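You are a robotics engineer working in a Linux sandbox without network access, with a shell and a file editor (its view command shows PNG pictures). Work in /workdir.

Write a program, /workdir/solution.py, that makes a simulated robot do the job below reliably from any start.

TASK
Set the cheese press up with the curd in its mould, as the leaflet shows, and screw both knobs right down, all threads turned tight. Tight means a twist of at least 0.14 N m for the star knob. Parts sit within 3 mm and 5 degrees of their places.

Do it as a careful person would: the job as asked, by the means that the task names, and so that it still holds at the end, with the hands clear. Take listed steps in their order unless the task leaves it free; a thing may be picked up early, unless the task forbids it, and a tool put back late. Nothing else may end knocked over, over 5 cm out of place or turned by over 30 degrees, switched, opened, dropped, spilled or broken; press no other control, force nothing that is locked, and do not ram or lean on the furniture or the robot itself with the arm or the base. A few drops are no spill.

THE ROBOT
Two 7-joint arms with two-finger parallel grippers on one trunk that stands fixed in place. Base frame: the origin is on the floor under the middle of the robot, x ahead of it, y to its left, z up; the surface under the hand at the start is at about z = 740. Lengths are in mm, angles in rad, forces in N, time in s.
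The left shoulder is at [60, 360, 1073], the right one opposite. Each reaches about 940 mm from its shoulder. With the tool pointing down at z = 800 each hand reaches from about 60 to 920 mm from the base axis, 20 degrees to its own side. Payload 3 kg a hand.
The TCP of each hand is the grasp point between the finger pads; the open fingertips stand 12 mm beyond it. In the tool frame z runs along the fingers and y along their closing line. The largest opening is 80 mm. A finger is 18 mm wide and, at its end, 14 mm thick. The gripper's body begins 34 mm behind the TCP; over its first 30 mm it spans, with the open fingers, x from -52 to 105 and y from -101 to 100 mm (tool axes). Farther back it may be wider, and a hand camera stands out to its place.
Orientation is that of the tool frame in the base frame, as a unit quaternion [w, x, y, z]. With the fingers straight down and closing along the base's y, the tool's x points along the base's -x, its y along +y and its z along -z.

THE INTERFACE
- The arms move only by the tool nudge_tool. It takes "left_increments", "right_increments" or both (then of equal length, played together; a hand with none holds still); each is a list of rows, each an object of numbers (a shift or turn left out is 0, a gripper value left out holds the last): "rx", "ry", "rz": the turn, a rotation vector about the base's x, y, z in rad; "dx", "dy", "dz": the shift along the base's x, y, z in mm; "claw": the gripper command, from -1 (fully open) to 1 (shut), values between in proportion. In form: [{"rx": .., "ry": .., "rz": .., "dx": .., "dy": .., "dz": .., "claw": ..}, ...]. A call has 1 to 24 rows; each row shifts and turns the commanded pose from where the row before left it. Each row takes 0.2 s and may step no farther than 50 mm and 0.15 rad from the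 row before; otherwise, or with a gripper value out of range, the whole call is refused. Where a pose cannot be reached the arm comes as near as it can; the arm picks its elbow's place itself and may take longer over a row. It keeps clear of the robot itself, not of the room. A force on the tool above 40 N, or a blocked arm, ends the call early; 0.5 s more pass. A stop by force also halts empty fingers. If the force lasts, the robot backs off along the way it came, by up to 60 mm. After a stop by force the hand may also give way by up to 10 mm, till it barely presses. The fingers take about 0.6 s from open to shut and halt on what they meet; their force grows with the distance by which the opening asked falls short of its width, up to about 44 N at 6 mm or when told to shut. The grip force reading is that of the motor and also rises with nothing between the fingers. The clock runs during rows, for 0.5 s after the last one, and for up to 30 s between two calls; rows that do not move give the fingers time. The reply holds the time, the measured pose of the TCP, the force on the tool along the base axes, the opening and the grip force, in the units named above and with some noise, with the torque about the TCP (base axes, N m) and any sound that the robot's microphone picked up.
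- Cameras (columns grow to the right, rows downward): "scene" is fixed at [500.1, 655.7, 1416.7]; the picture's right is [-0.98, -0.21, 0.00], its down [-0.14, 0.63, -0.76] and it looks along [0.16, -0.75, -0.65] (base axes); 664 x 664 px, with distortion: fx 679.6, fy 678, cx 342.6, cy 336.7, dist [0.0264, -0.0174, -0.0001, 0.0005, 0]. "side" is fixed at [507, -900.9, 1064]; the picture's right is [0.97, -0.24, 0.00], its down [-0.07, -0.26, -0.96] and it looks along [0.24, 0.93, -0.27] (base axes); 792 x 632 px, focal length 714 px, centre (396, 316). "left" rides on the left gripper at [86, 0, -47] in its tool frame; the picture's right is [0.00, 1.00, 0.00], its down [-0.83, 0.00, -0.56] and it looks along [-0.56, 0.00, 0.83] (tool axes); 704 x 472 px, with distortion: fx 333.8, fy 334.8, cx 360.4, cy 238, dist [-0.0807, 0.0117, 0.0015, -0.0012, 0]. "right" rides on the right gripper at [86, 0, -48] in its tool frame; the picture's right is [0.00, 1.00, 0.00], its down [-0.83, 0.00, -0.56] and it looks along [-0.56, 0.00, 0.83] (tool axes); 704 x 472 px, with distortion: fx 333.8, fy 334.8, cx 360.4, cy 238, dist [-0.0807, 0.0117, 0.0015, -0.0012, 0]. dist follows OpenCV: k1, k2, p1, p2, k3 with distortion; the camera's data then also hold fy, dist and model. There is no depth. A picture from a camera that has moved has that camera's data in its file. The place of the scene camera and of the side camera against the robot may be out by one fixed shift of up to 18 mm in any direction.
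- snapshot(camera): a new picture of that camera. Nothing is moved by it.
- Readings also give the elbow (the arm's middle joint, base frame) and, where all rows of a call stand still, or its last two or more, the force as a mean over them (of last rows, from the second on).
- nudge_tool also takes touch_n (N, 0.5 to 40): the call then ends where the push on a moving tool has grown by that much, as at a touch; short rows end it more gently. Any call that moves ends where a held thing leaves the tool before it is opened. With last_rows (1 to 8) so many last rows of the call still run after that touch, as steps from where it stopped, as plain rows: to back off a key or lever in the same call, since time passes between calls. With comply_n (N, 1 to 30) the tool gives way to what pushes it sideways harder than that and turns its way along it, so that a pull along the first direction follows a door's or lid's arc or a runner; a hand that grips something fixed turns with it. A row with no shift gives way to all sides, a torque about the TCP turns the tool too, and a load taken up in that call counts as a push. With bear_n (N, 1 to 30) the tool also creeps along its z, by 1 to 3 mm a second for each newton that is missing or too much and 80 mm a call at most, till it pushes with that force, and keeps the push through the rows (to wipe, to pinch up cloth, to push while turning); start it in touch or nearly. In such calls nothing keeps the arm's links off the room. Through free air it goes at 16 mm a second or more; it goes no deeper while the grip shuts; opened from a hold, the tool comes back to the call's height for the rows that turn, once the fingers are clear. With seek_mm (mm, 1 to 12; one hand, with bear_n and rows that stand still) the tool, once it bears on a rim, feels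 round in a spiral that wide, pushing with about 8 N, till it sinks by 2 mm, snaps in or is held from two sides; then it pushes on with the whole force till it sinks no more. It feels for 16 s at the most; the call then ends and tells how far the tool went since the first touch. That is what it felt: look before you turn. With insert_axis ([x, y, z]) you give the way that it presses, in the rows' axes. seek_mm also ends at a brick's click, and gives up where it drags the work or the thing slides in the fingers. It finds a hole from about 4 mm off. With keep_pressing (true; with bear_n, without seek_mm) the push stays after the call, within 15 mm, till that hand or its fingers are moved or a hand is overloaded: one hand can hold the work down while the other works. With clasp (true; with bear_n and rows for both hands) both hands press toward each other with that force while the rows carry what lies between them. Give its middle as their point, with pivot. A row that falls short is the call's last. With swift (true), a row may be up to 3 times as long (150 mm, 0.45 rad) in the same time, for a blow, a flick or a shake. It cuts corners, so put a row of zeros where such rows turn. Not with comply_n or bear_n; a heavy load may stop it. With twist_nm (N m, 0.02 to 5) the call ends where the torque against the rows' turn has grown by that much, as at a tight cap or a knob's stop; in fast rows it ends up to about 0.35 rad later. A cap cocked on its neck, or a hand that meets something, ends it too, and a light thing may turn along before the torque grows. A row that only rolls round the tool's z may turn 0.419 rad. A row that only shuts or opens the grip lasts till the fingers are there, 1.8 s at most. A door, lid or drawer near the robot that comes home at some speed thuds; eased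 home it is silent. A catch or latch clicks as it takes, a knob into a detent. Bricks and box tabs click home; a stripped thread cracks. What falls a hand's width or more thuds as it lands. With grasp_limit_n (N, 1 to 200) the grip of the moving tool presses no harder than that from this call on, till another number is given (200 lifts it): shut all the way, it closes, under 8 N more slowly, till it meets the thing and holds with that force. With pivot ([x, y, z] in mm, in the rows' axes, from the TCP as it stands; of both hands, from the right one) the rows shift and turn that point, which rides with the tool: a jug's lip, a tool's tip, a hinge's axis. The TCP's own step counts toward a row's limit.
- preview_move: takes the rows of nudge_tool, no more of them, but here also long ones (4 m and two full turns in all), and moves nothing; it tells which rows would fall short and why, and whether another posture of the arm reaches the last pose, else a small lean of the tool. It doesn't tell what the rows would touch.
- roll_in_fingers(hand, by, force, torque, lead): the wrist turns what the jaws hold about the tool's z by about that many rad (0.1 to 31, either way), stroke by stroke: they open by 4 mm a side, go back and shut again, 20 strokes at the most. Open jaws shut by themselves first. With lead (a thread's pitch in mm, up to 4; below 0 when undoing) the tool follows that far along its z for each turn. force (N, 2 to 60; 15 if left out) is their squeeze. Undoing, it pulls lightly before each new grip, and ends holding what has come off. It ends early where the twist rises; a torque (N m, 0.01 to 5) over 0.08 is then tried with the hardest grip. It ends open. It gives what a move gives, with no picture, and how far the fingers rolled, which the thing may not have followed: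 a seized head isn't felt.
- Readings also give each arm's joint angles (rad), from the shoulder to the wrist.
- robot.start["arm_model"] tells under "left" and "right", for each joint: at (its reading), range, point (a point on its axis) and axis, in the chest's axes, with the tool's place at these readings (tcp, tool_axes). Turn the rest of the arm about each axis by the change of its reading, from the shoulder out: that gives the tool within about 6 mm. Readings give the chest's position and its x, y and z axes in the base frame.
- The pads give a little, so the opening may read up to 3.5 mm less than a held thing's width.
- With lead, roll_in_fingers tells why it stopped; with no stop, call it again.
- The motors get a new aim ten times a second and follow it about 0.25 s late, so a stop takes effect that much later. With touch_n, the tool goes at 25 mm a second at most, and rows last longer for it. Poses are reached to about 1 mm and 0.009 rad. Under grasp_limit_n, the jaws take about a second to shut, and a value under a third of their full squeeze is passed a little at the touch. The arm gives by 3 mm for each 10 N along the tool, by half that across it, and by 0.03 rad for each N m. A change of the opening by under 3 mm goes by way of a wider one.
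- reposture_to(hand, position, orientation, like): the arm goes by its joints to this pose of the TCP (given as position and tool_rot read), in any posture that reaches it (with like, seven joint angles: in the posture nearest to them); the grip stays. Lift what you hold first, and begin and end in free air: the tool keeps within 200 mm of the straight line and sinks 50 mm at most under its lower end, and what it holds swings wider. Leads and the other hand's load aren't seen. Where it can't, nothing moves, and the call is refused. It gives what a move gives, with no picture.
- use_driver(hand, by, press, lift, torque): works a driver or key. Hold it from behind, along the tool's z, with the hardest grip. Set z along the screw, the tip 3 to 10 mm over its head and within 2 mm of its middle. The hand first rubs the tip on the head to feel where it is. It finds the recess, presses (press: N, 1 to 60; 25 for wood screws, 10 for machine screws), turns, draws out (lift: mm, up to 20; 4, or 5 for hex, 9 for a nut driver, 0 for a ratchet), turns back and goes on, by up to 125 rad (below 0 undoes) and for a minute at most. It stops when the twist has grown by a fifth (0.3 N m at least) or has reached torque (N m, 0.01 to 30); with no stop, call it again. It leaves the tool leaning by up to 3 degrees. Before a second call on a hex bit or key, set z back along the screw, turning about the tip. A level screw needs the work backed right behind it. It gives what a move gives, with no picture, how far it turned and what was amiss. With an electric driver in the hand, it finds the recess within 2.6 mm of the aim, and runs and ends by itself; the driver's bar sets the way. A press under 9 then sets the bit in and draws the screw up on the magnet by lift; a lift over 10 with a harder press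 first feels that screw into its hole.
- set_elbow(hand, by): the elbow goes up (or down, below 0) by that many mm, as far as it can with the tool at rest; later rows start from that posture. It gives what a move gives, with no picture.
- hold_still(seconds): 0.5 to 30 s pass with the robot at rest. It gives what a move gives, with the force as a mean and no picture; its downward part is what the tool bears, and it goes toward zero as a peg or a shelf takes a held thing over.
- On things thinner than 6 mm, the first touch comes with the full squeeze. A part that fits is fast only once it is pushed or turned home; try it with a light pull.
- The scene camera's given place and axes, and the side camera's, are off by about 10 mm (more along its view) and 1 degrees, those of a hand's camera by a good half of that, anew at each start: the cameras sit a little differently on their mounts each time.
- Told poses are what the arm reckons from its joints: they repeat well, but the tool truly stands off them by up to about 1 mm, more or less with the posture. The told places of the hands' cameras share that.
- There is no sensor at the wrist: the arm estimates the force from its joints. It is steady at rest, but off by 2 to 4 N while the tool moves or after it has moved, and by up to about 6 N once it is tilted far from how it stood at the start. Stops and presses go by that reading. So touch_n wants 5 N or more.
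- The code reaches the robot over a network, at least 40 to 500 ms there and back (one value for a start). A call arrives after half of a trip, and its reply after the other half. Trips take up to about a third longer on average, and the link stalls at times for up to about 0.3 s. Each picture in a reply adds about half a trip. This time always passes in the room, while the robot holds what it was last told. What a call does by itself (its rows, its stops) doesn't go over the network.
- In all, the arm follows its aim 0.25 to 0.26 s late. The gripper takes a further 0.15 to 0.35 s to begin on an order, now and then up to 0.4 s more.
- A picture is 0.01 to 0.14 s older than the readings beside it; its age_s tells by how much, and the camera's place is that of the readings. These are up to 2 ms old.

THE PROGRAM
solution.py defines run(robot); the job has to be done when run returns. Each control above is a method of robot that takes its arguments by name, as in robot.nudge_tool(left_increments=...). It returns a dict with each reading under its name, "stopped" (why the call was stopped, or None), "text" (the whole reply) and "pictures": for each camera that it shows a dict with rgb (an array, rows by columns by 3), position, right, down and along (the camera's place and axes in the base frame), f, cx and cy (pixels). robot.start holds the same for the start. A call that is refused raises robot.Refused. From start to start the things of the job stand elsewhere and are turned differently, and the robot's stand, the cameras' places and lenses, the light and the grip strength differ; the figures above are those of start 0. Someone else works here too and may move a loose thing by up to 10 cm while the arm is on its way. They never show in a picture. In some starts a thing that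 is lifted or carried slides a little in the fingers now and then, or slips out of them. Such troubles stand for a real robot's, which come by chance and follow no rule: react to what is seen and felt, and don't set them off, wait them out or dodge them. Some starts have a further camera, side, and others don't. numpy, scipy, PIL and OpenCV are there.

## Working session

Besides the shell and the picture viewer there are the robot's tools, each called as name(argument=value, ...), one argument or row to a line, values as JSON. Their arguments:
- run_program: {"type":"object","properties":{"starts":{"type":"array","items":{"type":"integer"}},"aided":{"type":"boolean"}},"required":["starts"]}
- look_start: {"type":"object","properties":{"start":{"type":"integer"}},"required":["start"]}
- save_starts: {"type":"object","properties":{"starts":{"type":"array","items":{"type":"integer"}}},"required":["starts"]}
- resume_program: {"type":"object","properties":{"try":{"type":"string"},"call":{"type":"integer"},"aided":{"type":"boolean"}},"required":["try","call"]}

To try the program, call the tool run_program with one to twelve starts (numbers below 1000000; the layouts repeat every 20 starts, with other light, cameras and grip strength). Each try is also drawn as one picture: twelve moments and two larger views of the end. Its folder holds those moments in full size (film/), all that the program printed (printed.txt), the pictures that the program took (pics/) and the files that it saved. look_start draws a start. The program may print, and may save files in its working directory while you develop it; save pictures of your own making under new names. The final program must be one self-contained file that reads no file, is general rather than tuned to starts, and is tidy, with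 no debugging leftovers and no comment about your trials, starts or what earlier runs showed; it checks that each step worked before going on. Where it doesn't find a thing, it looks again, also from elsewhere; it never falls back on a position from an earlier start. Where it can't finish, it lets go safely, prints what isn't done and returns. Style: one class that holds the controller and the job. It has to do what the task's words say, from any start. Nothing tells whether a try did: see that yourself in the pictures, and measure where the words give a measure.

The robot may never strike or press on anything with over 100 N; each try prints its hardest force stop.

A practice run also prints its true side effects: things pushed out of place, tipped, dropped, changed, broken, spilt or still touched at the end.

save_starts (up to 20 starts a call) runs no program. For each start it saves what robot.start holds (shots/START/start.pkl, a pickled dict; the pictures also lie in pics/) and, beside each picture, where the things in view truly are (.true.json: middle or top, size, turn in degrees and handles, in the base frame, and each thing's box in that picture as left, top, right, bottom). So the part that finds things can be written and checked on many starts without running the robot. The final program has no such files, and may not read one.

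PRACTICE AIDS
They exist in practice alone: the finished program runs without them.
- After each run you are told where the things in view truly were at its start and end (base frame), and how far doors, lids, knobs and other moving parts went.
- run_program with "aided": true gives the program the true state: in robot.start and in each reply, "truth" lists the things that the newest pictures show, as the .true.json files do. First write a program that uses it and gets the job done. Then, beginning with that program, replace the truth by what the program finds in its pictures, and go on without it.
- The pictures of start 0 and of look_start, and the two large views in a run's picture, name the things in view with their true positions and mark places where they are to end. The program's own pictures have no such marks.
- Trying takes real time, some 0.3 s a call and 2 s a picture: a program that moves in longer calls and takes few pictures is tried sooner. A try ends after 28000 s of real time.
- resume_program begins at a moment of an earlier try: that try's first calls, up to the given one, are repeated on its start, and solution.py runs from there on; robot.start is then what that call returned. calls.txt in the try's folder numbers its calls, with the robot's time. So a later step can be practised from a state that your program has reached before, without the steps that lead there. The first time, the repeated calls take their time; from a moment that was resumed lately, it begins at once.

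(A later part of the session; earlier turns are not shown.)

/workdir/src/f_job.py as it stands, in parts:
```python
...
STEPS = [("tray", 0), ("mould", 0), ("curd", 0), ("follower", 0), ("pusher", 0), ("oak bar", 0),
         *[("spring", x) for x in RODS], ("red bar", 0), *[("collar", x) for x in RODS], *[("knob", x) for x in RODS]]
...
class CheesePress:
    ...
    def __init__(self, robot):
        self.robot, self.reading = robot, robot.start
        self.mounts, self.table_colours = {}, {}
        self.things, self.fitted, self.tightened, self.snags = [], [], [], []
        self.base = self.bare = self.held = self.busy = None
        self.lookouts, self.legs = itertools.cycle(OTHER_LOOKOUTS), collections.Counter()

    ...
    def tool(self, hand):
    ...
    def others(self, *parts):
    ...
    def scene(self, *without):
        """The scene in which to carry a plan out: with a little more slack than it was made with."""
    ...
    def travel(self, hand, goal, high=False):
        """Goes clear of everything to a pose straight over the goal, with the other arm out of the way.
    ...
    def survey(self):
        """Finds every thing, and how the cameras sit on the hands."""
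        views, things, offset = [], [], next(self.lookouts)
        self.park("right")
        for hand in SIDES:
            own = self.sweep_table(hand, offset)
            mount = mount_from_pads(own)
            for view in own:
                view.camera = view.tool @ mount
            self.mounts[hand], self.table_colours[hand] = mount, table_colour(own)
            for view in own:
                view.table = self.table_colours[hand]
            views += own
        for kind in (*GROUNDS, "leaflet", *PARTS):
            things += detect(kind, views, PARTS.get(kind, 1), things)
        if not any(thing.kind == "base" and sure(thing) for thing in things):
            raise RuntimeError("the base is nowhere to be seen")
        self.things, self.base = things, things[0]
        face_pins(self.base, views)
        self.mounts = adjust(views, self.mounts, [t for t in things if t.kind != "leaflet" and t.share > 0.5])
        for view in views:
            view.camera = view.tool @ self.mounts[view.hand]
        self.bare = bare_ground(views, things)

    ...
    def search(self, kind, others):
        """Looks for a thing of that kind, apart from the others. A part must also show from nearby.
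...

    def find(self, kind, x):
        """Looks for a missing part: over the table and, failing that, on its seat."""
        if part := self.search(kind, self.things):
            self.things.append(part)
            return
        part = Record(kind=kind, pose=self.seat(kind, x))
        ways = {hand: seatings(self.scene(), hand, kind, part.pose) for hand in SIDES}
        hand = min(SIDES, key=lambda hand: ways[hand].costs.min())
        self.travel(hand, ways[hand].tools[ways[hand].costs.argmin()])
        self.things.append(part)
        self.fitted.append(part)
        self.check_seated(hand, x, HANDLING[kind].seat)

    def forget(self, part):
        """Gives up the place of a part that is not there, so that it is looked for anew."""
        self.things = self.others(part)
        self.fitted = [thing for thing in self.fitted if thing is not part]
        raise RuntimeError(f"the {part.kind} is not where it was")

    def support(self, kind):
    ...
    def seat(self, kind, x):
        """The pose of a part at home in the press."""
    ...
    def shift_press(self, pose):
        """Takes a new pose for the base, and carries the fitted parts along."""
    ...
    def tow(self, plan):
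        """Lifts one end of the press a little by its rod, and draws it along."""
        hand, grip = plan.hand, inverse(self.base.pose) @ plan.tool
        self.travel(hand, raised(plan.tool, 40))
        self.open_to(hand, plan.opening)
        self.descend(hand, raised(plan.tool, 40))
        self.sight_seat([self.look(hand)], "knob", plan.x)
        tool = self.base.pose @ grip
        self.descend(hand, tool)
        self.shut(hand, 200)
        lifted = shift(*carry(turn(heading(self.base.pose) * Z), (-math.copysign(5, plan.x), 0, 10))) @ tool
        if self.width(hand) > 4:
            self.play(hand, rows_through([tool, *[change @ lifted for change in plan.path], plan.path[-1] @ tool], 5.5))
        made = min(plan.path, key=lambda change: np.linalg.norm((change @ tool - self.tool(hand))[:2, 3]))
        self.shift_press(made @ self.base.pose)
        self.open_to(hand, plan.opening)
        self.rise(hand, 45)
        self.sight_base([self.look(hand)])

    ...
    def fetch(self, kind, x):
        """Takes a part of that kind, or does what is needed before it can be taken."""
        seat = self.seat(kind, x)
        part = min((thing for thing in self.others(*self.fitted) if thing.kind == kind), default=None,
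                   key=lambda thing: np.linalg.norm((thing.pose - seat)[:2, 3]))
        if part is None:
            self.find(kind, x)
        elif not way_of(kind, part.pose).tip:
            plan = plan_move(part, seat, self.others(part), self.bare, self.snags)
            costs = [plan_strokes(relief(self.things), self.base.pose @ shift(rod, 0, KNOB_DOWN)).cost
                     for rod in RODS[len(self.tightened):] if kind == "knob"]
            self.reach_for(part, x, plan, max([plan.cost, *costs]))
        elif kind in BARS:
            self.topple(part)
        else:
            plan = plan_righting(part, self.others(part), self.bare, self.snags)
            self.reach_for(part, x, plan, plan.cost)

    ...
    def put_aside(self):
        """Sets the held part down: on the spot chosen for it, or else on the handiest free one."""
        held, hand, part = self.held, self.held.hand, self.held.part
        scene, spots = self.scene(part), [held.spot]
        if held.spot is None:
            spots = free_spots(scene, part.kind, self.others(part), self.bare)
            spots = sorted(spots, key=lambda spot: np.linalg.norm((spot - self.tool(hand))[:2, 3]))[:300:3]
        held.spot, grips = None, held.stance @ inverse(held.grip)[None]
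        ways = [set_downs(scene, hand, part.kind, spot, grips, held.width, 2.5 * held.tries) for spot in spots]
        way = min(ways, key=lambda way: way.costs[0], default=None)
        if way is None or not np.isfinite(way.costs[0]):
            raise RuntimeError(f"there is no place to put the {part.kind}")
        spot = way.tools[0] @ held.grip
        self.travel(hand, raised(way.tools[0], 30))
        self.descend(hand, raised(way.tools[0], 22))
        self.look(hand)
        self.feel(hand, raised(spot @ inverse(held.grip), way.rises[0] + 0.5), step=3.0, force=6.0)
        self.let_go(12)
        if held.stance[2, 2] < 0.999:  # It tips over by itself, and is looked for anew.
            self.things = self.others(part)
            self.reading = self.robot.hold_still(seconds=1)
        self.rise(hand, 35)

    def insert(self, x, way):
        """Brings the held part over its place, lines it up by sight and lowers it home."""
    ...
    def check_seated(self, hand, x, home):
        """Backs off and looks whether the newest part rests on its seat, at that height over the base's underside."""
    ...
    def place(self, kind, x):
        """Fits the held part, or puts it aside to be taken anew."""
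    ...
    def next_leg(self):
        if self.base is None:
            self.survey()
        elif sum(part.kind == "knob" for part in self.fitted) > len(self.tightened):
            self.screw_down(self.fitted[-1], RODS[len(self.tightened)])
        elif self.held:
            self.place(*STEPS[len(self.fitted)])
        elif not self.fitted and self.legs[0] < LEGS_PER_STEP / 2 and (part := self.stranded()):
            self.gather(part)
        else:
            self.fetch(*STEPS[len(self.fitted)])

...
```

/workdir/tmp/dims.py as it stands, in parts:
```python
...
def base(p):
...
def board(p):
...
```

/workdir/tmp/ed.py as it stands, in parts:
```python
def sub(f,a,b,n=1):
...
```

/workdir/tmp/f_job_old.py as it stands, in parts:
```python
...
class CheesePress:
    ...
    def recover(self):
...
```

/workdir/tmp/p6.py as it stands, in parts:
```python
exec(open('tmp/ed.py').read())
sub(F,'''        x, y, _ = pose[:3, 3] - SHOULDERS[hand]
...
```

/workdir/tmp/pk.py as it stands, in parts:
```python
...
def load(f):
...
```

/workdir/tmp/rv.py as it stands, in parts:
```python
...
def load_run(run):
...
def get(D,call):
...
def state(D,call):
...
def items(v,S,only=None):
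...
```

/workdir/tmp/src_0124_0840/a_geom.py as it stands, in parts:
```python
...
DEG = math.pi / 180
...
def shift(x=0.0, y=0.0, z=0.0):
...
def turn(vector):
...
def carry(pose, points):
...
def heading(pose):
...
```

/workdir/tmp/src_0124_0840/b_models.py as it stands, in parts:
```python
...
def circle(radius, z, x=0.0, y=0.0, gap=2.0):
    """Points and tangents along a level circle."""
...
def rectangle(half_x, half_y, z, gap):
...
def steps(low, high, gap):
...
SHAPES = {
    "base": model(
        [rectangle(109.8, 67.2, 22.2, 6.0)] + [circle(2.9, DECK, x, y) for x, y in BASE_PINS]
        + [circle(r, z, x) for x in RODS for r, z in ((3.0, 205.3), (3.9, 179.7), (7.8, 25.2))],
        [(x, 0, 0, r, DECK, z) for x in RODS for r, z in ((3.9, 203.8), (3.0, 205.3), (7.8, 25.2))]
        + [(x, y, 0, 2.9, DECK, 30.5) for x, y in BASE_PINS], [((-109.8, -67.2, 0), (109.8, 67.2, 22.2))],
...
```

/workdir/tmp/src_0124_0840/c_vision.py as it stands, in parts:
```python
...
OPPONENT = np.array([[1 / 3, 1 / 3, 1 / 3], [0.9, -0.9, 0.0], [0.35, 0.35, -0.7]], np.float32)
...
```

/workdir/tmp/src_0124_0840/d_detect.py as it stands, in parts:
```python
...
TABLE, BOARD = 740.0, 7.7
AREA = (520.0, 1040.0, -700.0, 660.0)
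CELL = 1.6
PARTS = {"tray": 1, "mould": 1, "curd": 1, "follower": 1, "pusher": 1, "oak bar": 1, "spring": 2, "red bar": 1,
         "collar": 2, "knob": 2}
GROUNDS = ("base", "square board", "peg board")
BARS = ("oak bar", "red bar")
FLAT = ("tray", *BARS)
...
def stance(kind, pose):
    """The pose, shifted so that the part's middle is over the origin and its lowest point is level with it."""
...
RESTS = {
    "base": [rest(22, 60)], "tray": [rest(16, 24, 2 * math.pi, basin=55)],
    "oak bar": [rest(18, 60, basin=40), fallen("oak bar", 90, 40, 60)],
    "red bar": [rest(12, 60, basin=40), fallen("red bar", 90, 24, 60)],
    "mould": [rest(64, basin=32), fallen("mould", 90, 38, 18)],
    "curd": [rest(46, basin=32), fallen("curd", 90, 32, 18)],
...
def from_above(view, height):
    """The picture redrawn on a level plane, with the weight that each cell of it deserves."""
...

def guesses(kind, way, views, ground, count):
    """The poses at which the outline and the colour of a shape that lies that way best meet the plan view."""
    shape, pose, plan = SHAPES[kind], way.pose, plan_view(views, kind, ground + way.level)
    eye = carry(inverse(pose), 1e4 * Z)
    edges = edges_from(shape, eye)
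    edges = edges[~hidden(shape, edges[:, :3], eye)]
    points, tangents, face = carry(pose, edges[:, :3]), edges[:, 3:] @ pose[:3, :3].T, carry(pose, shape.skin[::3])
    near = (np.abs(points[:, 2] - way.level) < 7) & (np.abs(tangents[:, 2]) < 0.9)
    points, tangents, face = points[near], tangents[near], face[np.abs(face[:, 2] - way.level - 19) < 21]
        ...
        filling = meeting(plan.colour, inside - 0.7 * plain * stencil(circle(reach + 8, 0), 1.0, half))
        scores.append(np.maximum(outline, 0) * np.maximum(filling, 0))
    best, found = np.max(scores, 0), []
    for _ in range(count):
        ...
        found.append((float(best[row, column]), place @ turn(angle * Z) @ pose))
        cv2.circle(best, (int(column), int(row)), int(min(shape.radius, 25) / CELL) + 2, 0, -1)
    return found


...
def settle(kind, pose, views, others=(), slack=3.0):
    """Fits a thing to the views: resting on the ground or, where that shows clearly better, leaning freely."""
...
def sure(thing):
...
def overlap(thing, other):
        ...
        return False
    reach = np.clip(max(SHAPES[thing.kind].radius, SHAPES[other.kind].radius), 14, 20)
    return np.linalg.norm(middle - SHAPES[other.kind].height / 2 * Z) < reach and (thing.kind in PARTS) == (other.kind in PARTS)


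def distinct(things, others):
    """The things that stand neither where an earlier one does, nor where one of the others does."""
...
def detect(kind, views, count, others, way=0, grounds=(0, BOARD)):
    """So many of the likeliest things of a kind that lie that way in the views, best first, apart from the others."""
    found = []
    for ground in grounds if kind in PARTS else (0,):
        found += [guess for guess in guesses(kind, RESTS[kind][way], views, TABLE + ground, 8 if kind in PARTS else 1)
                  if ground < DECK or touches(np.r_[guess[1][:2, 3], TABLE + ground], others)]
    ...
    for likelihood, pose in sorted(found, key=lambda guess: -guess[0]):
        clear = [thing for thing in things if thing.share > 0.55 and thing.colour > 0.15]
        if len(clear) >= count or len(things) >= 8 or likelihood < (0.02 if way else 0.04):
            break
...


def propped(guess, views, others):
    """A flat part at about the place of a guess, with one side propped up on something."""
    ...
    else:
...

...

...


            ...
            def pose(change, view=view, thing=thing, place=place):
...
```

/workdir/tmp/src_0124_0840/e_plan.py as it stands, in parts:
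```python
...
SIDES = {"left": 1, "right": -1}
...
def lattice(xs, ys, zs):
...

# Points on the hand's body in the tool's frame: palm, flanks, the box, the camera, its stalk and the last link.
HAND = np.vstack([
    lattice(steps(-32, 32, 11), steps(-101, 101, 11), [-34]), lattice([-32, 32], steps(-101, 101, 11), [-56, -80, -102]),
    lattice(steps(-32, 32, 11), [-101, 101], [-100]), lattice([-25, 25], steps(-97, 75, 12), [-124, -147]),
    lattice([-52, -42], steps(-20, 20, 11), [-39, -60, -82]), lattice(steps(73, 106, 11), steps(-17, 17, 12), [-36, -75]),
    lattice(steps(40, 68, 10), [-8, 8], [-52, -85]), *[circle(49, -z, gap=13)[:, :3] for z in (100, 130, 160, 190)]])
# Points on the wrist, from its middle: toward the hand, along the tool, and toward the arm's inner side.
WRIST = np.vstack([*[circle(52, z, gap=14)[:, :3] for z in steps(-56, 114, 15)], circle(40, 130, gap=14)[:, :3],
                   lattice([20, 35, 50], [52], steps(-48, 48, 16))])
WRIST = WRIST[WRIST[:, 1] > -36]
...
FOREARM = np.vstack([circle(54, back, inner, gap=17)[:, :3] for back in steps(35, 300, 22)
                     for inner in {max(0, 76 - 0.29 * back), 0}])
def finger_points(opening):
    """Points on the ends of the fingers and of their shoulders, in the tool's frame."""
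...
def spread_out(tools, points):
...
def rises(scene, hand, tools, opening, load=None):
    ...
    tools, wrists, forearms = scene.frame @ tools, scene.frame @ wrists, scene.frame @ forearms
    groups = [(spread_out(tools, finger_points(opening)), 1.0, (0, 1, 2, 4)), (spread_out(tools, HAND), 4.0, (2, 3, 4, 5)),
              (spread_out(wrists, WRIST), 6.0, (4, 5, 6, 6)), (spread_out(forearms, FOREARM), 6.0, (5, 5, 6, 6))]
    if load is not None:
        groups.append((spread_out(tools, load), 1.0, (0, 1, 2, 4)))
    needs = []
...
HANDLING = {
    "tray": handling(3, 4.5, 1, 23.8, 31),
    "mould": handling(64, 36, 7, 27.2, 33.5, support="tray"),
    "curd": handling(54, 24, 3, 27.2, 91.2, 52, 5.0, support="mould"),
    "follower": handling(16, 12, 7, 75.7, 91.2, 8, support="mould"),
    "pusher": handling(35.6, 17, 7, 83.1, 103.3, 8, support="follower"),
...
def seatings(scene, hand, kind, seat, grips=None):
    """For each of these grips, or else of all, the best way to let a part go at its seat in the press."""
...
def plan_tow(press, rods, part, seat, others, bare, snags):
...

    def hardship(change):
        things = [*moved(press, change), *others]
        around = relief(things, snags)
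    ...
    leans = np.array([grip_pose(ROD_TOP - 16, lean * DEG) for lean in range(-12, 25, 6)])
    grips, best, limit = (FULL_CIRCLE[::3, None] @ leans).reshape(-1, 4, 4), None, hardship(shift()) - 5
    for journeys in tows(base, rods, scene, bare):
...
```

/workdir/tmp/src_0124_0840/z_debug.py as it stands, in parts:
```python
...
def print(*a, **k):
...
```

```bash
cd /workdir && for r in runs/01[4-9]_* runs/02*_*; do [ -f $r/log.txt ] && echo "$(basename $r) $(grep -E '^\[[0-9]+\]     (square|peg) board \[' $r/log.txt | head -2 | sed -E 's/^\[[0-9]+\] +//; s/ t[0-9.]+//' | tr '\n' '|' | tr -s ' ')"; done
```

```text
014_start61 square board [753.5 253.8 739.5] h-2.7 0.70 0.40|peg board [ 750.6 -315. 739.6] h-90.0 0.70 0.53|
014_start62 square board [760.6 263.5 739.5] h2.6 0.68 0.45|peg board [ 749.1 -315.6 739. ] h-90.0 0.76 0.67|
014_start64 square board [746.6 260.8 738.5] h-4.0 0.69 0.58|peg board [ 749.6 -315.7 738.7] h-90.0 0.79 0.66|
014_start66 square board [751. 210.6 739.1] h-3.5 0.64 0.69|peg board [ 758.9 -340.6 739.4] h-90.5 0.73 0.63|
014_start68 square board [749.5 294.4 738.8] h0.0 0.75 0.48|peg board [ 749.5 -265.3 738.6] h-90.0 0.75 0.57|
014_start71 square board [749.6 194.2 739.1] h0.0 0.60 0.54|peg board [ 749.4 -364.8 739. ] h-90.0 0.71 0.67|
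014_start72 square board [757.1 232.8 739.4] h-3.4 0.67 0.62|peg board [ 749.5 -315.2 739.1] h-90.0 0.78 0.60|
014_start74 square board [730.6 446.3 739.1] h4.9 0.65 0.55|peg board [ 750.1 -115.5 739. ] h-90.0 0.63 0.66|
014_start76 square board [750.1 230.3 739.2] h-0.1 0.72 0.53|peg board [ 698.2 -310.5 739.3] h88.4 0.54 0.56|
014_start77 square board [750.2 244.4 738.6] h-0.0 0.78 0.60|peg board [ 749.9 -315.6 739.1] h-90.0 0.84 0.58|
014_start78 square board [755.6 140.1 739.3] h0.1 0.66 0.64|peg board [ 757.1 -413.1 739.2] h88.4 0.77 0.71|
014_start79 square board [749.7 294. 739.8] h-0.1 0.69 0.62|peg board [ 749.5 -265.9 739.2] h-90.0 0.68 0.62|
015_start60 square board [748.7 236.5 739. ] h-1.7 0.72 0.72|peg board [ 749.8 -316.1 738.6] h-90.1 0.67 0.62|
015_start61 square board [753.6 253.8 739.5] h-2.6 0.67 0.39|peg board [ 750.7 -315. 739.7] h-90.0 0.69 0.53|
015_start62 square board [760.7 263.5 739.5] h2.6 0.70 0.45|peg board [ 749.1 -315.7 739.2] h-90.0 0.76 0.66|
015_start69 square board [749.6 244.6 739. ] h0.0 0.66 0.48|peg board [ 749.5 -315.2 739.1] h-89.9 0.71 0.56|
015_start77 square board [750.1 244.5 738.7] h0.0 0.80 0.62|peg board [ 750.1 -315.4 739.2] h-90.0 0.84 0.58|
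015_start79 square board [749.9 293.8 739.7] h-0.1 0.68 0.62|peg board [ 749.4 -265.8 739.2] h-90.0 0.71 0.62|
016_start61 square board [753.5 253.7 739.6] h-2.6 0.71 0.40|peg board [ 750.8 -315.1 739.9] h-89.9 0.72 0.53|
016_start77 square board [750.5 244.4 738.8] h-0.0 0.77 0.61|peg board [ 750.2 -315.3 739.1] h-90.0 0.83 0.58|
016_start79 square board [749.9 294.1 739.7] h-0.1 0.71 0.62|peg board [ 749.3 -265.7 739.2] h-90.0 0.72 0.62|
017_start60 square board [748.6 236.4 739. ] h-1.7 0.72 0.72|peg board [ 749.6 -316.2 738.5] h-90.1 0.66 0.62|
017_start61 square board [753.6 253.9 739.4] h-2.6 0.68 0.40|peg board [ 750.8 -315. 739.7] h-89.9 0.71 0.52|
017_start62 square board [760.6 263.4 739.6] h2.6 0.68 0.45|peg board [ 749.2 -315.9 738.9] h-90.1 0.78 0.67|
017_start69 square board [749.7 244.6 739.1] h0.0 0.65 0.48|peg board [ 749.3 -315.3 739. ] h-90.0 0.74 0.56|
018_start80 square board [748.4 235.8 739.3] h-1.7 0.74 0.70|peg board [ 749.7 -316.2 739.3] h-90.0 0.79 0.64|
018_start83 square board [746.4 205.6 739.3] h-2.2 0.75 0.59|peg board [ 750. -366.9 739. ] h-90.3 0.77 0.62|
018_start85 square board [740.6 159.7 738.8] h4.8 0.72 0.56|peg board [ 752.1 -409.7 737.6] h-89.6 0.76 0.52|
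018_start87 square board [749.5 344. 738.9] h-0.0 0.64 0.58|peg board [ 748.6 -216.1 739.2] h-90.1 0.72 0.56|
018_start88 square board [750.1 294.3 739.3] h-0.0 0.67 0.49|peg board [ 749.8 -265.5 739.5] h-90.0 0.70 0.57|
018_start90 square board [752.4 299.6 739.4] h0.8 0.64 0.55|peg board [ 750.6 -265.7 737.9] h-90.1 0.79 0.65|
018_start91 square board [749.6 194.4 739.8] h0.0 0.53 0.58|peg board [ 749.5 -365.3 738.9] h-90.0 0.84 0.63|
018_start93 square board [756. 363.4 739.8] h-2.7 0.74 0.51|peg board [ 749.5 -215.8 739.3] h-90.0 0.81 0.63|
018_start94 square board [730.6 445.8 739.8] h4.9 0.72 0.59|peg board [ 749.7 -115.9 739.3] h-90.1 0.67 0.65|
018_start95 square board [749.8 332.6 739.4] h-1.5 0.68 0.58|peg board [ 750. -215.4 739.3] h-90.0 0.79 0.66|
018_start97 square board [750.1 244.9 739.5] h-0.0 0.82 0.67|peg board [ 750.1 -315.1 739.5] h-90.0 0.76 0.61|
018_start99 square board [750.1 294.5 739.2] h-0.1 0.62 0.65|peg board [ 749.8 -264.8 739.2] h-89.9 0.68 0.64|
019_start80 
020_start80 
021_start108 square board [749.7 294.4 739. ] h-0.0 0.73 0.48|peg board [ 749.6 -265.6 739.2] h-89.9 0.77 0.54|
021_start80 square board [748.8 235.8 739.5] h-1.7 0.73 0.70|peg board [ 749.9 -316. 739.3] h-90.0 0.76 0.64|
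021_start83 square board [746.3 205.7 739. ] h-2.2 0.76 0.58|peg board [ 750.1 -367.1 739. ] h-90.2 0.80 0.62|
021_start91 square board [749.9 194.5 740. ] h0.1 0.56 0.57|peg board [ 749.5 -365.1 738.9] h-90.0 0.87 0.63|
022_start101 square board [752.9 253.6 739.2] h-2.6 0.77 0.40|peg board [ 749.8 -315.6 739. ] h-90.0 0.71 0.56|
022_start102 square board [761.4 262.8 739.8] h2.5 0.71 0.47|peg board [ 749.6 -316.4 739.5] h-90.0 0.86 0.68|
022_start104 square board [747. 260.9 738.7] h-4.0 0.73 0.57|peg board [ 749.9 -315.6 739.2] h-90.1 0.72 0.66|
022_start105 square board [740.7 159. 739.3] h4.7 0.66 0.51|peg board [ 751.3 -409.4 739.6] h-89.7 0.70 0.50|
022_start106 square board [750.8 209.8 738.9] h-3.5 0.73 0.67|peg board [ 758. -342.1 738.1] h-90.7 0.66 0.62|
022_start107 square board [750. 344.6 739.1] h-0.0 0.74 0.54|peg board [ 750.1 -214.9 738.9] h-89.9 0.75 0.56|
022_start109 square board [749.9 244.1 738.9] h0.0 0.72 0.50|peg board [ 749.4 -316. 739.3] h-90.0 0.74 0.56|
022_start110 square board [751.6 299.2 739. ] h0.8 0.73 0.58|peg board [ 749.8 -265.3 738.9] h-90.0 0.77 0.68|
022_start112 square board [756.8 232.8 739.4] h-3.3 0.67 0.66|peg board [ 749.9 -315.1 739.1] h-90.0 0.70 0.59|
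022_start113 square board [757.1 364.1 739.3] h-2.7 0.74 0.53|peg board [ 750.8 -215.4 738.8] h-90.0 0.84 0.64|
022_start114 square board [729.5 445.4 738.4] h4.9 0.69 0.55|peg board [ 749.1 -115.4 738.9] h-90.0 0.65 0.65|
022_start115 square board [749.5 332.3 739.1] h-1.5 0.71 0.58|peg board [ 749.7 -215.3 738.8] h-90.0 0.72 0.64|
023_start200 square board [748.8 236.5 739.3] h-1.7 0.67 0.70|peg board [ 749.9 -315.6 739.4] h-90.0 0.70 0.62|
023_start203 square board [746.6 205.3 739.3] h-2.2 0.65 0.59|peg board [ 750.4 -367.9 739.7] h-90.3 0.65 0.60|
023_start204 square board [747.2 261.3 739.4] h-4.0 0.68 0.56|peg board [ 750.1 -315.7 738.9] h-90.0 0.79 0.67|
023_start206 square board [752.3 210.9 739.6] h-3.4 0.71 0.67|peg board [ 759.9 -341.2 739.3] h-90.6 0.79 0.63|
023_start209 square board [749.5 244.5 739.3] h-0.0 0.73 0.49|peg board [ 749.3 -315.7 739. ] h-90.0 0.80 0.55|
023_start210 square board [751.6 298.1 740.1] h0.7 0.75 0.59|peg board [ 749.8 -265.8 740.1] h-90.0 0.75 0.67|
023_start211 square board [750.7 194.1 739.3] h0.1 0.63 0.56|peg board [ 750.4 -366.1 739.4] h-90.0 0.78 0.65|
023_start216 square board [750.6 229.3 739.7] h-0.1 0.68 0.55|peg board [ 697.9 -311.8 739.3] h88.3 0.53 0.55|
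023_start217 square board [749.5 245. 739.1] h0.1 0.75 0.66|peg board [ 749.8 -315.1 738.9] h-90.0 0.61 0.60|
023_start219 square board [749.8 294.9 739.2] h0.1 0.61 0.63|peg board [ 750. -265.6 738.6] h-89.9 0.67 0.63|
024_start200 
025_start211 
026_start120 square board [748.1 236.5 739.1] h-1.7 0.72 0.69|peg board [ 749.6 -315.3 739.2] h-90.0 0.75 0.62|
026_start121 square board [752.9 253.7 739.1] h-2.7 0.77 0.41|peg board [ 749.8 -315.1 738.7] h-90.0 0.78 0.52|
026_start123 square board [746.5 205.6 739.4] h-2.2 0.73 0.61|peg board [ 751. -367. 739.2] h-90.2 0.72 0.63|
026_start124 square board [747.2 261.4 739.4] h-4.0 0.66 0.57|peg board [ 750.2 -315.5 739.3] h-90.0 0.68 0.66|
026_start126 square board [752.7 209.8 739.6] h-3.5 0.64 0.68|peg board [ 759.7 -342.1 739.5] h-90.6 0.75 0.63|
026_start129 square board [750.2 244.6 739.1] h0.0 0.70 0.48|peg board [ 750. -315.9 739.1] h-90.0 0.77 0.54|
026_start131 square board [749.8 194.5 738.7] h0.0 0.64 0.54|peg board [ 749.7 -366.2 738.7] h-90.1 0.80 0.66|
026_start134 square board [730.3 447.2 738.7] h4.9 0.54 0.57|peg board [ 750. -115. 739.5] h-90.0 0.65 0.66|
026_start135 square board [ 755.3 -205.7 739.9] h-0.2 0.46 0.57|
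026_start137 square board [749.7 244.5 738.8] h0.0 0.82 0.72|peg board [ 749.4 -315.3 738.8] h-90.0 0.76 0.64|
026_start138 square board [755.6 139.9 739.5] h0.2 0.66 0.55|peg board [ 757.1 -413.2 739.5] h88.3 0.71 0.65|
026_start139 square board [749.8 294.7 739.2] h0.0 0.66 0.63|peg board [ 749.7 -265.8 738.8] h-90.0 0.62 0.65|
```

```bash
cd /workdir && export OMP_NUM_THREADS=1 && cat tmp/ed.py && python3 - <<'E'
exec(open('tmp/ed.py').read())
sub(E_ if 'E_' in globals() else E,'''# Points on the hand's body in the tool's frame: palm, flanks, the box, the camera, its stalk and the last link.
HAND = np.vstack([
    lattice(steps(-32, 32, 11), steps(-101, 101, 11), [-34]), lattice([-32, 32], steps(-101, 101, 11), [-56, -80, -102]),
    lattice(steps(-32, 32, 11), [-101, 101], [-100]), lattice([-25, 25], steps(-97, 75, 12), [-124, -147]),
    lattice([-52, -42], steps(-20, 20, 11), [-39, -60, -82]), lattice(steps(73, 106, 11), steps(-17, 17, 12), [-36, -75]),
    lattice(steps(40, 68, 10), [-8, 8], [-52, -85]), *[circle(49, -z, gap=13)[:, :3] for z in (100, 130, 160, 190)]])
''','''# Points on the left hand's body in the tool's frame: palm, flanks, the plug, the handle, the box, the camera,
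# its stalk and the last links. The right hand's body is the mirror image.
HAND = np.vstack([
    lattice(steps(-32, 32, 11), steps(-101, 101, 11), [-34]), lattice([-32, 32], steps(-101, 101, 11), [-56, -80, -102]),
    lattice(steps(-32, 32, 11), [-101, 101], [-100]), lattice([-22, 22], steps(-95, -47, 12), [-124]),
    lattice([-29, 29], steps(40, 98, 12), [-124, -147]), lattice(steps(-18, 18, 12), [98], [-140]),
    lattice([-52, -42], steps(-20, 20, 11), [-39, -60, -82]), lattice(steps(73, 106, 11), steps(-17, 17, 12), [-36, -75]),
    lattice(steps(40, 68, 10), [-8, 8], [-52, -85]), *[circle(49, -z, gap=13)[:, :3] for z in range(100, 281, 30)]])
''')
sub(E,'''    groups = [(spread_out(tools, finger_points(opening)), 1.0, (0, 1, 2, 4)), (spread_out(tools, HAND), 4.0, (2, 3, 4, 5)),
              (spread_out(wrists, WRIST), 6.0, (4, 5, 6, 6)), (spread_out(forearms, FOREARM), 6.0, (5, 5, 6, 6))]
''','''    groups = [(spread_out(tools, finger_points(opening)), 1.0, (0, 1, 2, 4)),
              (spread_out(tools, HAND * (1, SIDES[hand], 1)), 4.0, (2, 3, 4, 5)),
              (spread_out(wrists, WRIST), 6.0, (3, 4, 5, 6)), (spread_out(forearms, FOREARM), 6.0, (3, 4, 5, 6))]
''')
sub(E,'''    def hardship(change):
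        things''','''    def hardship(change, snags=()):
        things''')
sub(E,'hardship(shift()) - 5','hardship(shift(), snags) - 5')
E
python3 - <<'E'
import sys; sys.path.insert(0,'/workdir/tmp')
from dev import *
print(len(HAND),len(WRIST),len(FOREARM)); print(WRIST.min(0),WRIST.max(0))
E
```

```text
def sub(f,a,b,n=1):
    s=open(f).read(); assert s.count(a)>=1,(f,a); assert n is None or s.count(a)==n,(f,a,s.count(a)); open(f,'w').write(s.replace(a,b))
B='src/b_models.py'; C='src/c_vision.py'; D='src/d_detect.py'; E='src/e_plan.py'; F='src/f_job.py'; ZZ='src/z_debug.py'
551 257 494
[-51.516 -35.807 -56.   ] [ 52.  52. 130.]
```

```bash
cd /workdir && export OMP_NUM_THREADS=1 && python3 - <<'E'
exec(open('tmp/ed.py').read())
sub(D,'''GROUNDS = ("base", "square board", "peg board")
''','''BOARDS = ("square board", "peg board")
GROUNDS = ("base", *BOARDS)
''')
sub(D,'''        cv2.circle(best, (int(column), int(row)), int(min(shape.radius, 25) / CELL) + 2, 0, -1)
''','''        cv2.circle(best, (int(column), int(row)), int(min(shape.radius, 25 if kind in PARTS else 100) / CELL) + 2, 0, -1)
''')
sub(D,'''    reach = np.clip(max(SHAPES[thing.kind].radius, SHAPES[other.kind].radius), 14, 20)
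''','''    reach = np.clip(max(SHAPES[thing.kind].radius, SHAPES[other.kind].radius), 14, 20 if thing.kind in PARTS else 150)
''')
sub(D,'''TABLE + ground, 8 if kind in PARTS else 1)''','''TABLE + ground, 8 if kind in PARTS else 3)''')
sub(D,'''def propped(guess''','''def detect_boards(views):
    """The two boards. They look much alike, so each is tried at both places."""
    pairs = itertools.product(*(detect(kind, views, 2, []) for kind in BOARDS))
    return max((distinct(pair, []) for pair in pairs), key=lambda pair: sum(board.share for board in pair), default=[])


def propped(guess''')
sub(F,'''        for kind in (*GROUNDS, "leaflet", *PARTS):
            things += detect(kind, views, PARTS.get(kind, 1), things)
        if not any(thing.kind == "base" and sure(thing) for thing in things):
            raise RuntimeError("the base is nowhere to be seen")
        self.things, self.base = things, things[0]
''','''        things = [*detect("base", views, 1, []), *detect_boards(views), *detect("leaflet", views, 1, [])]
        for kind in (*GROUNDS, "leaflet") if self.legs[0] < 3 else ["base"]:
            if not any(thing.kind == kind and sure(thing) for thing in things):
                raise RuntimeError(f"the {kind} is nowhere to be seen")
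        for kind, count in PARTS.items():
            found = detect(kind, views, count, things)
            things, self.lost = things + found, self.lost + [kind] * (count - len(found))
        self.things, self.base = things, things[0]
''')
sub(F,'''        views, things, offset = [], [], next(self.lookouts)
''','''        views, offset = [], next(self.lookouts)
''')
sub(F,'''        self.things, self.fitted, self.tightened, self.snags = [], [], [], []
''','''        self.things, self.fitted, self.tightened, self.lost, self.snags = [], [], [], [], []
''')
sub(F,'''    def find(self, kind, x):
        """Looks for a missing part: over the table and, failing that, on its seat."""
        if part := self.search(kind, self.things):
            self.things.append(part)
            return
        part = Record''','''    def recover(self, kind):
        if part := self.search(kind, self.things):
            self.things.append(part)

    def look_on_seat(self, kind, x):
        """Looks whether a part that is nowhere on the table has got to its seat."""
        part = Record''')
sub(F,'''        self.fitted = [thing for thing in self.fitted if thing is not part]
''','''        self.fitted = [thing for thing in self.fitted if thing is not part]
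        self.lost.append(part.kind)
''')
sub(F,'''            self.find(kind, x)
''','''            self.look_on_seat(kind, x)
''')
sub(F,'''        if held.stance[2, 2] < 0.999:  # It tips over by itself, and is looked for anew.
            self.things = self.others(part)
''','''        if held.stance[2, 2] < 0.999:  # It tips over by itself, and is looked for anew.
            self.things, self.lost = self.others(part), [*self.lost, part.kind]
''')
sub(F,'''            self.place(*STEPS[len(self.fitted)])
''','''            self.place(*STEPS[len(self.fitted)])
        elif self.lost:
            self.recover(self.lost.pop())
''')
sub(F,'''        self.shift_press(made @ self.base.pose)
''','''        self.shift_press(made @ self.base.pose)
        self.snags.clear()
''')
E
grep -n '"leaflet"' runs/0*/log.txt | head -0; for r in runs/01[4-9]_* runs/02*_*; do [ -f $r/log.txt ] && grep -E '^\[[0-9]+\]     leaflet \[' $r/log.txt | head -1 | awk '{print $(NF-1), $NF}'; done | sort | head -8 | tr '\n' '|'; cat tmp/det2.py; cat tmp/lay.py | head -30
```

```text
0.44 0.58|0.46 0.61|0.50 0.53|0.50 0.66|0.51 0.59|0.52 0.62|0.53 0.56|0.53 0.57|from det1 import *
def find_all(V):
    P={}; M={v.hand:inverse(v.tool)@v.camera for v in V}
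    R={}; O=[]
    for kind in (*GROUNDS,'leaflet',*PARTS):
        R[kind]=detect(kind,V,P,PARTS.get(kind,1),others=O); O+=R[kind]
    face_pins(R['base'][0],V); fp=[]
    things=[t for k in R for t in R[k][:PARTS.get(k,1)]]
    M=adjust(V,M,[t for t in things if t.kind!='leaflet' and t.share>0.5])
    for v in V: v.camera=v.tool@M[v.hand]
    return R,M,fp
if __name__=='__main__':
  for s in [int(a) for a in sys.argv[1:]] or STARTS:
    t0=time.time(); V=survey(s); TP=tposes(s); out=[]
    R,M,fp=find_all(V); pickle.dump((R,M),open(f'tmp/found{s}.pkl','wb'))
    for k in R:
        n=PARTS.get(k,1); o=k[:4]
        for t in R[k][:n]:
            c=carry(t.pose,[0,-11*(k=='tray'),0])+t.pose[:3,2]*{'base':103,'peg board':10}.get(k,SHAPES[k].height/2)
            TT=[(np.linalg.norm((carry(T,[0,-11*(k=='tray'),{'base':103,'peg board':10}.get(k,SHAPES[k].height/2)])-c)),T,tl) for kk,T,tl in TP if kk==k]
            o+=f" {100*t.share:.0f}"
            if TT:
                e,T,tl=min(TT,key=lambda e:e[0]); te=angle_between(t.pose[:3,2],Z)/DEG-tl; ye=wrap((heading(t.pose)-heading(T))*{'knob':6,'oak bar':2,'red bar':2,'square board':4,'peg board':2}.get(k,1))/{'knob':6,'oak bar':2,'red bar':2,'square board':4,'peg board':2}.get(k,1)/DEG
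                if e>1.6 or abs(te)>2.5 or (k not in ROUND and abs(ye)>(5 if k=='knob' else 1.5)): o+=f"!e{e:.1f}t{te:.0f}/{tl}y{ye:.0f}"
        if len(R[k])>n: o+=f"({100*R[k][n].share:.0f},{100*R[k][n].colour:.0f})"
        out.append(o)
    print(s,'%.0fs'%(time.time()-t0),np.round(fp,2),' '.join(out),flush=True)
import json,glob,pickle,numpy as np,collections
by=collections.defaultdict(list)
for s in range(20):
    th={}
    for c in ['left','right','scene','side']:
        try: d=json.load(open(f'shots/{s}/pics/000_{c}.true.json'))
        except Exception as e: continue
        for t in d['things']:
            if 'size' not in t: print(s,c,t); continue
            th[(t['name'],tuple(t['centre']))]=t
    st=pickle.load(open(f'shots/{s}/start.pkl','rb'))
    print('START',s,st['left_position'],st['right_position'],list(st['pictures'].keys()), len(th))
    for k in sorted(th):
        t=th[k]; by[t['name']].append((s,t))
for n,l in by.items():
    print(n, set(tuple(t['size']) for s,t in l))
    print('   '+' | '.join(f"{s}:{int(t['centre'][0])},{int(t['centre'][1])},{int(t['centre'][2])} y{int(t['yaw'])}"+(f" T{t['tilt']}" if t['tilt'] else '') for s,t in l))
```

```bash
cd /workdir && export OMP_NUM_THREADS=1 && python3 - <<'E'
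exec(open('tmp/ed.py').read())
sub(F,'''    def recover(self, kind):
        if part := self.search(kind, self.things):
            self.things.append(part)

    def look_on_seat(self, kind, x):
        """Looks whether a part that is nowhere on the table has got to its seat."""
        part = Record(kind=kind, pose=self.seat(kind, x))
        ways = {hand: seatings(self.scene(), hand, kind, part.pose) for hand in SIDES}
        hand = min(SIDES, key=lambda hand: ways[hand].costs.min())
        self.travel(hand, ways[hand].tools[ways[hand].costs.argmin()])
        self.things.append(part)
        self.fitted.append(part)
        self.check_seated(hand, x, HANDLING[kind].seat)
''','''    def find(self, kind):
        """Looks for a missing part: over the table and then, if it is due, on its seat."""
        due, x = STEPS[len(self.fitted)]
        if part := self.search(kind, self.things):
            self.things.append(part)
        elif kind == due:
            part = Record(kind=kind, pose=self.seat(kind, x))
            ways = {hand: seatings(self.scene(), hand, kind, part.pose) for hand in SIDES}
            hand = min(SIDES, key=lambda hand: ways[hand].costs.min())
            self.travel(hand, ways[hand].tools[ways[hand].costs.argmin()])
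            self.things.append(part)
            self.fitted.append(part)
            self.check_seated(hand, x, HANDLING[kind].seat)
''')
sub(F,'''            self.look_on_seat(kind, x)
''','''            self.find(kind)
''')
sub(F,'self.recover(self.lost.pop())','self.find(self.lost.pop())')
sub(F,'''            found = detect(kind, views, count, things)
            things, self.lost = things + found, self.lost + [kind] * (count - len(found))
''','''            things += detect(kind, views, count, things)
''')
E
cat > tmp/boards.py <<'E'
from rv import *
for run in sys.argv[1:]:
    D=load_run(run); calls=[l['call'] for l in D['looks'] if 'view' in l][:8]
    S=state(D,calls[-1]+1) if False else [Record(**l['state']) for l in D['looks'] if l['state']['base'] is not None][0]
    V=[get(D,c)[0] for c in calls]
    for v in V: v.camera=v.tool@S.mounts[v.hand]; v.table=S.table_colours[v.hand]
    t0=time.time(); R=detect_boards(V); b=detect('base',V,1,[])
    print(run,'%.1fs'%(time.time()-t0),[(t.kind,t.pose[:2,3].round().tolist(),round(heading(t.pose)/DEG,1),round(t.share,2)) for t in b+R],flush=True)
E
python3 tmp/boards.py 026_start135 026_start134 023_start216 014_start76 021_start91 026_start131 & python3 tmp/sim.py 0 1 2 3 4 5 6 7 8 9 > tmp/simC.txt; wait; python3 tmp/lay.py | grep -A1 "press spring board" | tail -2 | cut -c1-700
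```

```text
press spring board {(230.0, 260.0, 20.0)}
   0:750,-315,750 y-90 | 1:750,-315,750 y-90 | 3:750,-367,750 y-90 | 4:750,-315,750 y-90 | 5:751,-411,750 y-90 | 6:760,-342,750 y-91 | 7:750,-215,750 y-90 | 8:750,-265,750 y-90 | 9:750,-315,750 y-90 | 10:750,-265,750 y-90 | 12:750,-315,750 y-90 | 13:750,-215,750 y-90 | 14:750,-115,750 y-90 | 15:750,-215,750 y-90 | 16:747,-312,750 y-92 | 17:750,-315,750 y-90 | 18:757,-413,750 y-92 | 19:750,-265,750 y-90Traceback (most recent call last):
  File "/workdir/tmp/boards.py", line 7, in <module>
    t0=time.time(); R=detect_boards(V); b=detect('base',V,1,[])
       ^^^^
NameError: name 'time' is not defined. Did you forget to import 'time'?
```

```bash
cd /workdir && export OMP_NUM_THREADS=1 && cat tmp/simC.txt && cat > tmp/boards.py <<'E'
from rv import *
import time
def survey_views(run):
    D=load_run(run); calls=[l['call'] for l in D['looks'] if 'view' in l][:8]
    S=[Record(**l['state']) for l in D['looks'] if l['state']['base'] is not None][0]
    V=[get(D,c)[0] for c in calls]
    for v in V: v.camera=v.tool@S.mounts[v.hand]; v.table=S.table_colours[v.hand]
    return V,S
if __name__=='__main__':
  for run in sys.argv[1:]:
    V,S=survey_views(run)
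    t0=time.time(); R=detect_boards(V); b=detect('base',V,1,[])
    print(run,'%.1fs'%(time.time()-t0),[(t.kind,t.pose[:2,3].round().tolist(),round(heading(t.pose)/DEG,1),round(t.share,2)) for t in b+R],flush=True)
E
python3 tmp/boards.py 026_start135 026_start134 023_start216 014_start76 021_start91 026_start131 & python3 tmp/sim.py 10 11 12 13 14 15 16 17 18 19 >> tmp/simC.txt; wait; tail -10 tmp/simC.txt
```

```text
0 OK 10s tra:L6@770,260 mou:L6@730,220
1 OK 12s spr:R12 TOW>[653.  12.]-179
2 OK 15s DRAG[ -60. -130.] DRAG[-90. -30.]
3 OK 13s tra:L11@630,-80 mou:L4@630,-140 cur:L6@630,-120 oak:R10
4 OK 16s tra:L9@750,280 TOW>[656.   7.]22 pus:R13@790,-220
5 OK 6s 
6 OK 15s mou:L10@570,200 cur:L6@570,-80 TOW>[645. -83.]-136 pus:R10@690,120
7 OK 10s oak:R9@610,0 red:R6@610,-20
8 OK 16s TOW>[606.   8.]48 tra:L6@770,320 oak:R11
9 OK 10s tra:L12@570,-140 pus:L6@650,140 spr:R12
026_start135 8.2s [('base', [686.0, 75.0], 6.8, 0.78), ('square board', [750.0, 333.0], -1.5, 0.77), ('peg board', [750.0, -215.0], -90.0, 0.85)]
026_start134 7.5s [('base', [768.0, 159.0], 87.3, 0.74), ('square board', [730.0, 447.0], 5.0, 0.71), ('peg board', [750.0, -115.0], -90.0, 0.76)]
023_start216 8.5s [('base', [782.0, -48.0], -82.1, 0.7), ('square board', [751.0, 229.0], -0.1, 0.77), ('peg board', [698.0, -312.0], 88.3, 0.62)]
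014_start76 7.7s [('base', [782.0, -46.0], -82.1, 0.76), ('square board', [750.0, 230.0], -0.1, 0.84), ('peg board', [698.0, -310.0], 88.4, 0.65)]
021_start91 7.7s [('base', [785.0, -83.0], -82.6, 0.7), ('square board', [750.0, 194.0], 0.1, 0.72), ('peg board', [750.0, -365.0], -90.0, 0.92)]
026_start131 7.8s [('base', [786.0, -84.0], -82.5, 0.71), ('square board', [750.0, 194.0], 0.0, 0.69), ('peg board', [750.0, -366.0], -90.1, 0.91)]
10 OK 8s tra:L10@730,340
11 OK 13s spr:R4@670,-420 tra:L9@610,-20 mou:L7@670,-120 cur:L7@570,60
12 OK 8s tra:L10@790,280
13 OK 5s 
14 OK 72s pus:L0@570,360 TOW>[712. 169.]-117 TOW>[757. 136.]-142 TOW>[753. 233.]179 DRAG[-50. -50.] oak:R8@690,80
15 OK 54s kno:R2@670,-200 TOW>[658.  37.]20 TOW>[640. -13.]-1 spr:L8@710,260
16 OK 7s tra:L11 mou:L6@570,-80
17 OK 20s col:R2@730,-460 tra:L9@710,200 mou:L9@570,160 TOW>[646. -51.]-42 pus:L13@670,140
18 OK 13s tra:L12@790,180 DRAG[-110. -120.] spr:R11
19 OK 12s tra:L12 DRAG[-60. -50.]
```

```bash
cd /workdir && export OMP_NUM_THREADS=1 && cat > tmp/b16.py <<'E'
from boards import *
V,S=survey_views('023_start216')
acc=0;tot=1e-3
for v in V:
    im,w=from_above(v,TABLE+8); acc=acc+cv2.transform(im,np.linalg.inv(OPPONENT))*w[...,None]**2; tot=tot+w[...,None]**2
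im=np.clip(acc/tot,0,255).astype(np.uint8)[:,:,::-1].copy()
im=cv2.resize(im,None,fx=2,fy=2)
for (l,p) in guesses('peg board',RESTS['peg board'][0],V,TABLE,5):
    t=settle('peg board',p,V); print(round(l,3),p[:2,3],heading(p)/DEG,t.pose[:2,3],t.share,t.colour)
for pose,c in ((shift(747,-312,740)@turn(-92*DEG*Z),(0,255,0)),(shift(698,-312,740)@turn(88.3*DEG*Z),(0,0,255))):
    t=settle('peg board',pose,V); print(t.pose[:2,3],t.share,t.colour)
    for q in carry(pose,rectangle(114.9,129.8,7.7,16.0)[:,:3]): cv2.circle(im,(int((q[0]-AREA[0])/CELL*2),int((q[1]-AREA[2])/CELL*2)),1,c,-1)
cv2.imwrite('tmp/m1.png',im[150:850])
E
python3 tmp/b16.py
```

```text
0.303 [ 697.6 -311.2] 87.0 [ 697.889 -311.807] 0.6216864317098041 0.5521565675735474
0.263 [740.8 224.8] 0.0 [740.542 224.897] 0.4636688773464477 0.4735274016857147
0.133 [ 800.  -314.4] -89.99999999999999 [ 802.514 -314.895] 0.471487272041192 0.4172181785106659
0.096 [638.4 226.4] 0.0 [632.483 224.78 ] 0.3392105236226154 0.47084176540374756
0.094 [859.2 239.2] -89.99999999999999 [860.379 239.319] 0.3027373530810756 0.3536108434200287
[ 746.98  -313.261] 0.7250309848907411 0.5303176641464233
[ 697.887 -311.808] 0.6210660012563866 0.5520820617675781
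```

View /workdir/tmp/m1.png

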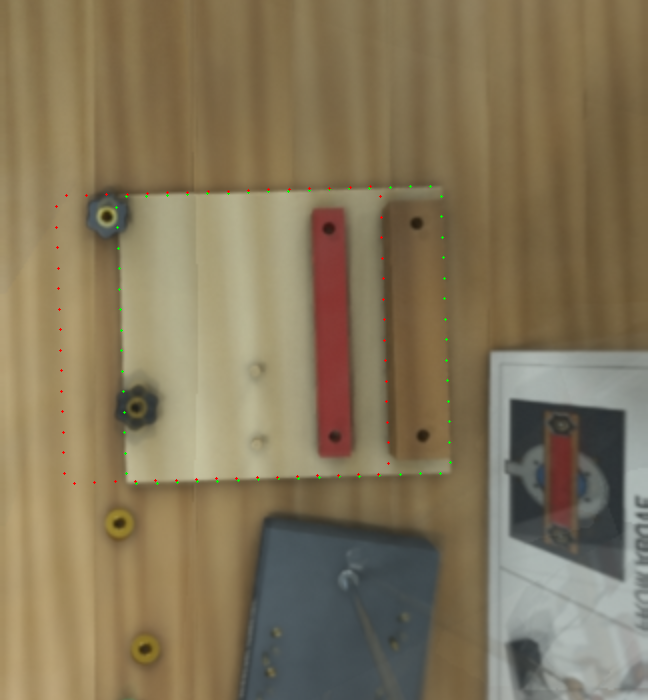

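```bash
cd /workdir && export OMP_NUM_THREADS=1 && python3 - <<'E'
exec(open('tmp/ed.py').read())
sub(D,'int(min(shape.radius, 25 if kind in PARTS else 100) / CELL)','int(min(shape.radius, 25) / CELL)')
sub(D,'''TABLE + ground, 8 if kind in PARTS else 3)''','''TABLE + ground)''')
sub(D,'''def guesses(kind, way, views, ground, count):''','''def guesses(kind, way, views, ground, count=8):''')
sub(D,'''        clear = [thing for thing in things if thing.share > 0.55 and thing.colour > 0.15]
''','''        clear = [thing for thing in things if thing.share > 0.55 and thing.colour > 0.15 and kind not in BOARDS]
''')
E
cat > tmp/boards2.py <<'E'
from boards import *
import json
truth={}
for s in range(20):
    for c in ['left','right','scene','side']:
        try: d=json.load(open(f'shots/{s}/pics/000_{c}.true.json'))
        except Exception: continue
        for t in d['things']:
            if 'board' in t['name']: truth[s,'peg board' if 'spring' in t['name'] else 'square board']=np.array(t['centre'][:2])
for run in sys.argv[1:]:
    V,S=survey_views(run); s=int(run.split('start')[1])%20
    t0=time.time(); R=detect_boards(V); b=detect('base',V,1,[]); L=detect('leaflet',V,1,[])
    print(run,'%.0fs'%(time.time()-t0),[(t.kind[:3],round(float(np.linalg.norm(t.pose[:2,3]-truth.get((s,t.kind),t.pose[:2,3]))),1),round(t.share,2)) for t in R],round(float(np.linalg.norm((b[0].pose-S.base.pose)[:2,3])),1),L[0].pose[:3,3].round(),round(L[0].share,2),flush=True)
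E
(python3 tmp/boards2.py 026_start135 026_start134 023_start216 014_start76 021_start91 026_start131 026_start120 026_start121 022_start102 026_start123 026_start124 022_start105 > tmp/o1.txt &  python3 tmp/boards2.py 026_start126 022_start107 021_start108 026_start129 022_start110 022_start112 022_start113 022_start115 026_start137 026_start138 026_start139 023_start217 > tmp/o2.txt; wait); cat tmp/o1.txt tmp/o2.txt
```

```text
026_start135 10s [('squ', 0.2, 0.77), ('peg', 0.4, 0.85)] 0.0 [920.  67. 743.] 0.72
026_start134 11s [('squ', 0.3, 0.71), ('peg', 0.1, 0.76)] 0.0 [918. 187. 742.] 0.68
023_start216 11s [('squ', 0.9, 0.77), ('peg', 1.3, 0.73)] 0.0 [913. -97. 744.] 0.7
014_start76 12s [('squ', 0.3, 0.84), ('peg', 0.2, 0.72)] 0.0 [913. -95. 744.] 0.75
021_start91 11s [('squ', 0.5, 0.72), ('peg', 0.0, 0.92)] 0.1 [919. -83. 743.] 0.78
026_start131 11s [('squ', 0.6, 0.69), ('peg', 0.0, 0.91)] 0.0 [919. -84. 742.] 0.79
026_start120 10s [('squ', 1.0, 0.77), ('peg', 0.5, 0.77)] 0.0 [919. -66. 742.] 0.73
026_start121 11s [('squ', 0.3, 0.84), ('peg', 0.2, 0.81)] 0.0 [917. -18. 742.] 0.7
022_start102 11s [('squ', 1.2, 0.76), ('peg', 0.0, 0.92)] 0.0 [919. -17. 741.] 0.69
026_start123 11s [('squ', 0.0, 0.78), ('peg', 1.0, 0.85)] 0.0 [920. -61. 745.] 0.74
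026_start124 10s [('squ', 0.5, 0.73), ('peg', 0.5, 0.89)] 0.0 [919. -48. 744.] 0.76
022_start105 11s [('squ', 0.3, 0.71), ('peg', 1.6, 0.72)] 0.0 [ 919. -151.  744.] 0.76
026_start126 10s [('squ', 0.7, 0.78), ('peg', 0.3, 0.86)] 0.0 [919. -98. 745.] 0.65
022_start107 12s [('squ', 0.4, 0.73), ('peg', 0.2, 0.83)] 0.0 [919.  52. 743.] 0.74
021_start108 11s [('squ', 0.7, 0.76), ('peg', 0.7, 0.82)] 0.1 [903.  26. 744.] 0.75
026_start129 11s [('squ', 0.5, 0.76), ('peg', 0.9, 0.86)] 0.0 [921.  -6. 743.] 0.75
022_start110 11s [('squ', 0.4, 0.79), ('peg', 0.4, 0.89)] 0.0 [919.  17. 743.] 0.7
022_start112 11s [('squ', 0.3, 0.75), ('peg', 0.1, 0.86)] 0.0 [915. -43. 741.] 0.73
022_start113 10s [('squ', 0.1, 0.77), ('peg', 0.9, 0.87)] 0.0 [921.  46. 744.] 0.75
022_start115 11s [('squ', 0.9, 0.74), ('peg', 0.4, 0.82)] 0.0 [918.  67. 744.] 0.73
026_start137 10s [('squ', 0.5, 0.84), ('peg', 0.7, 0.86)] 0.0 [917. -27. 743.] 0.65
026_start138 11s [('squ', 0.6, 0.75), ('peg', 0.2, 0.85)] 0.1 [ 923. -144.  744.] 0.76
026_start139 10s [('squ', 0.4, 0.77), ('peg', 0.9, 0.82)] 0.0 [907. -27. 743.] 0.76
023_start217 11s [('squ', 0.5, 0.8), ('peg', 0.2, 0.82)] 0.0 [917. -12. 744.] 0.58
```

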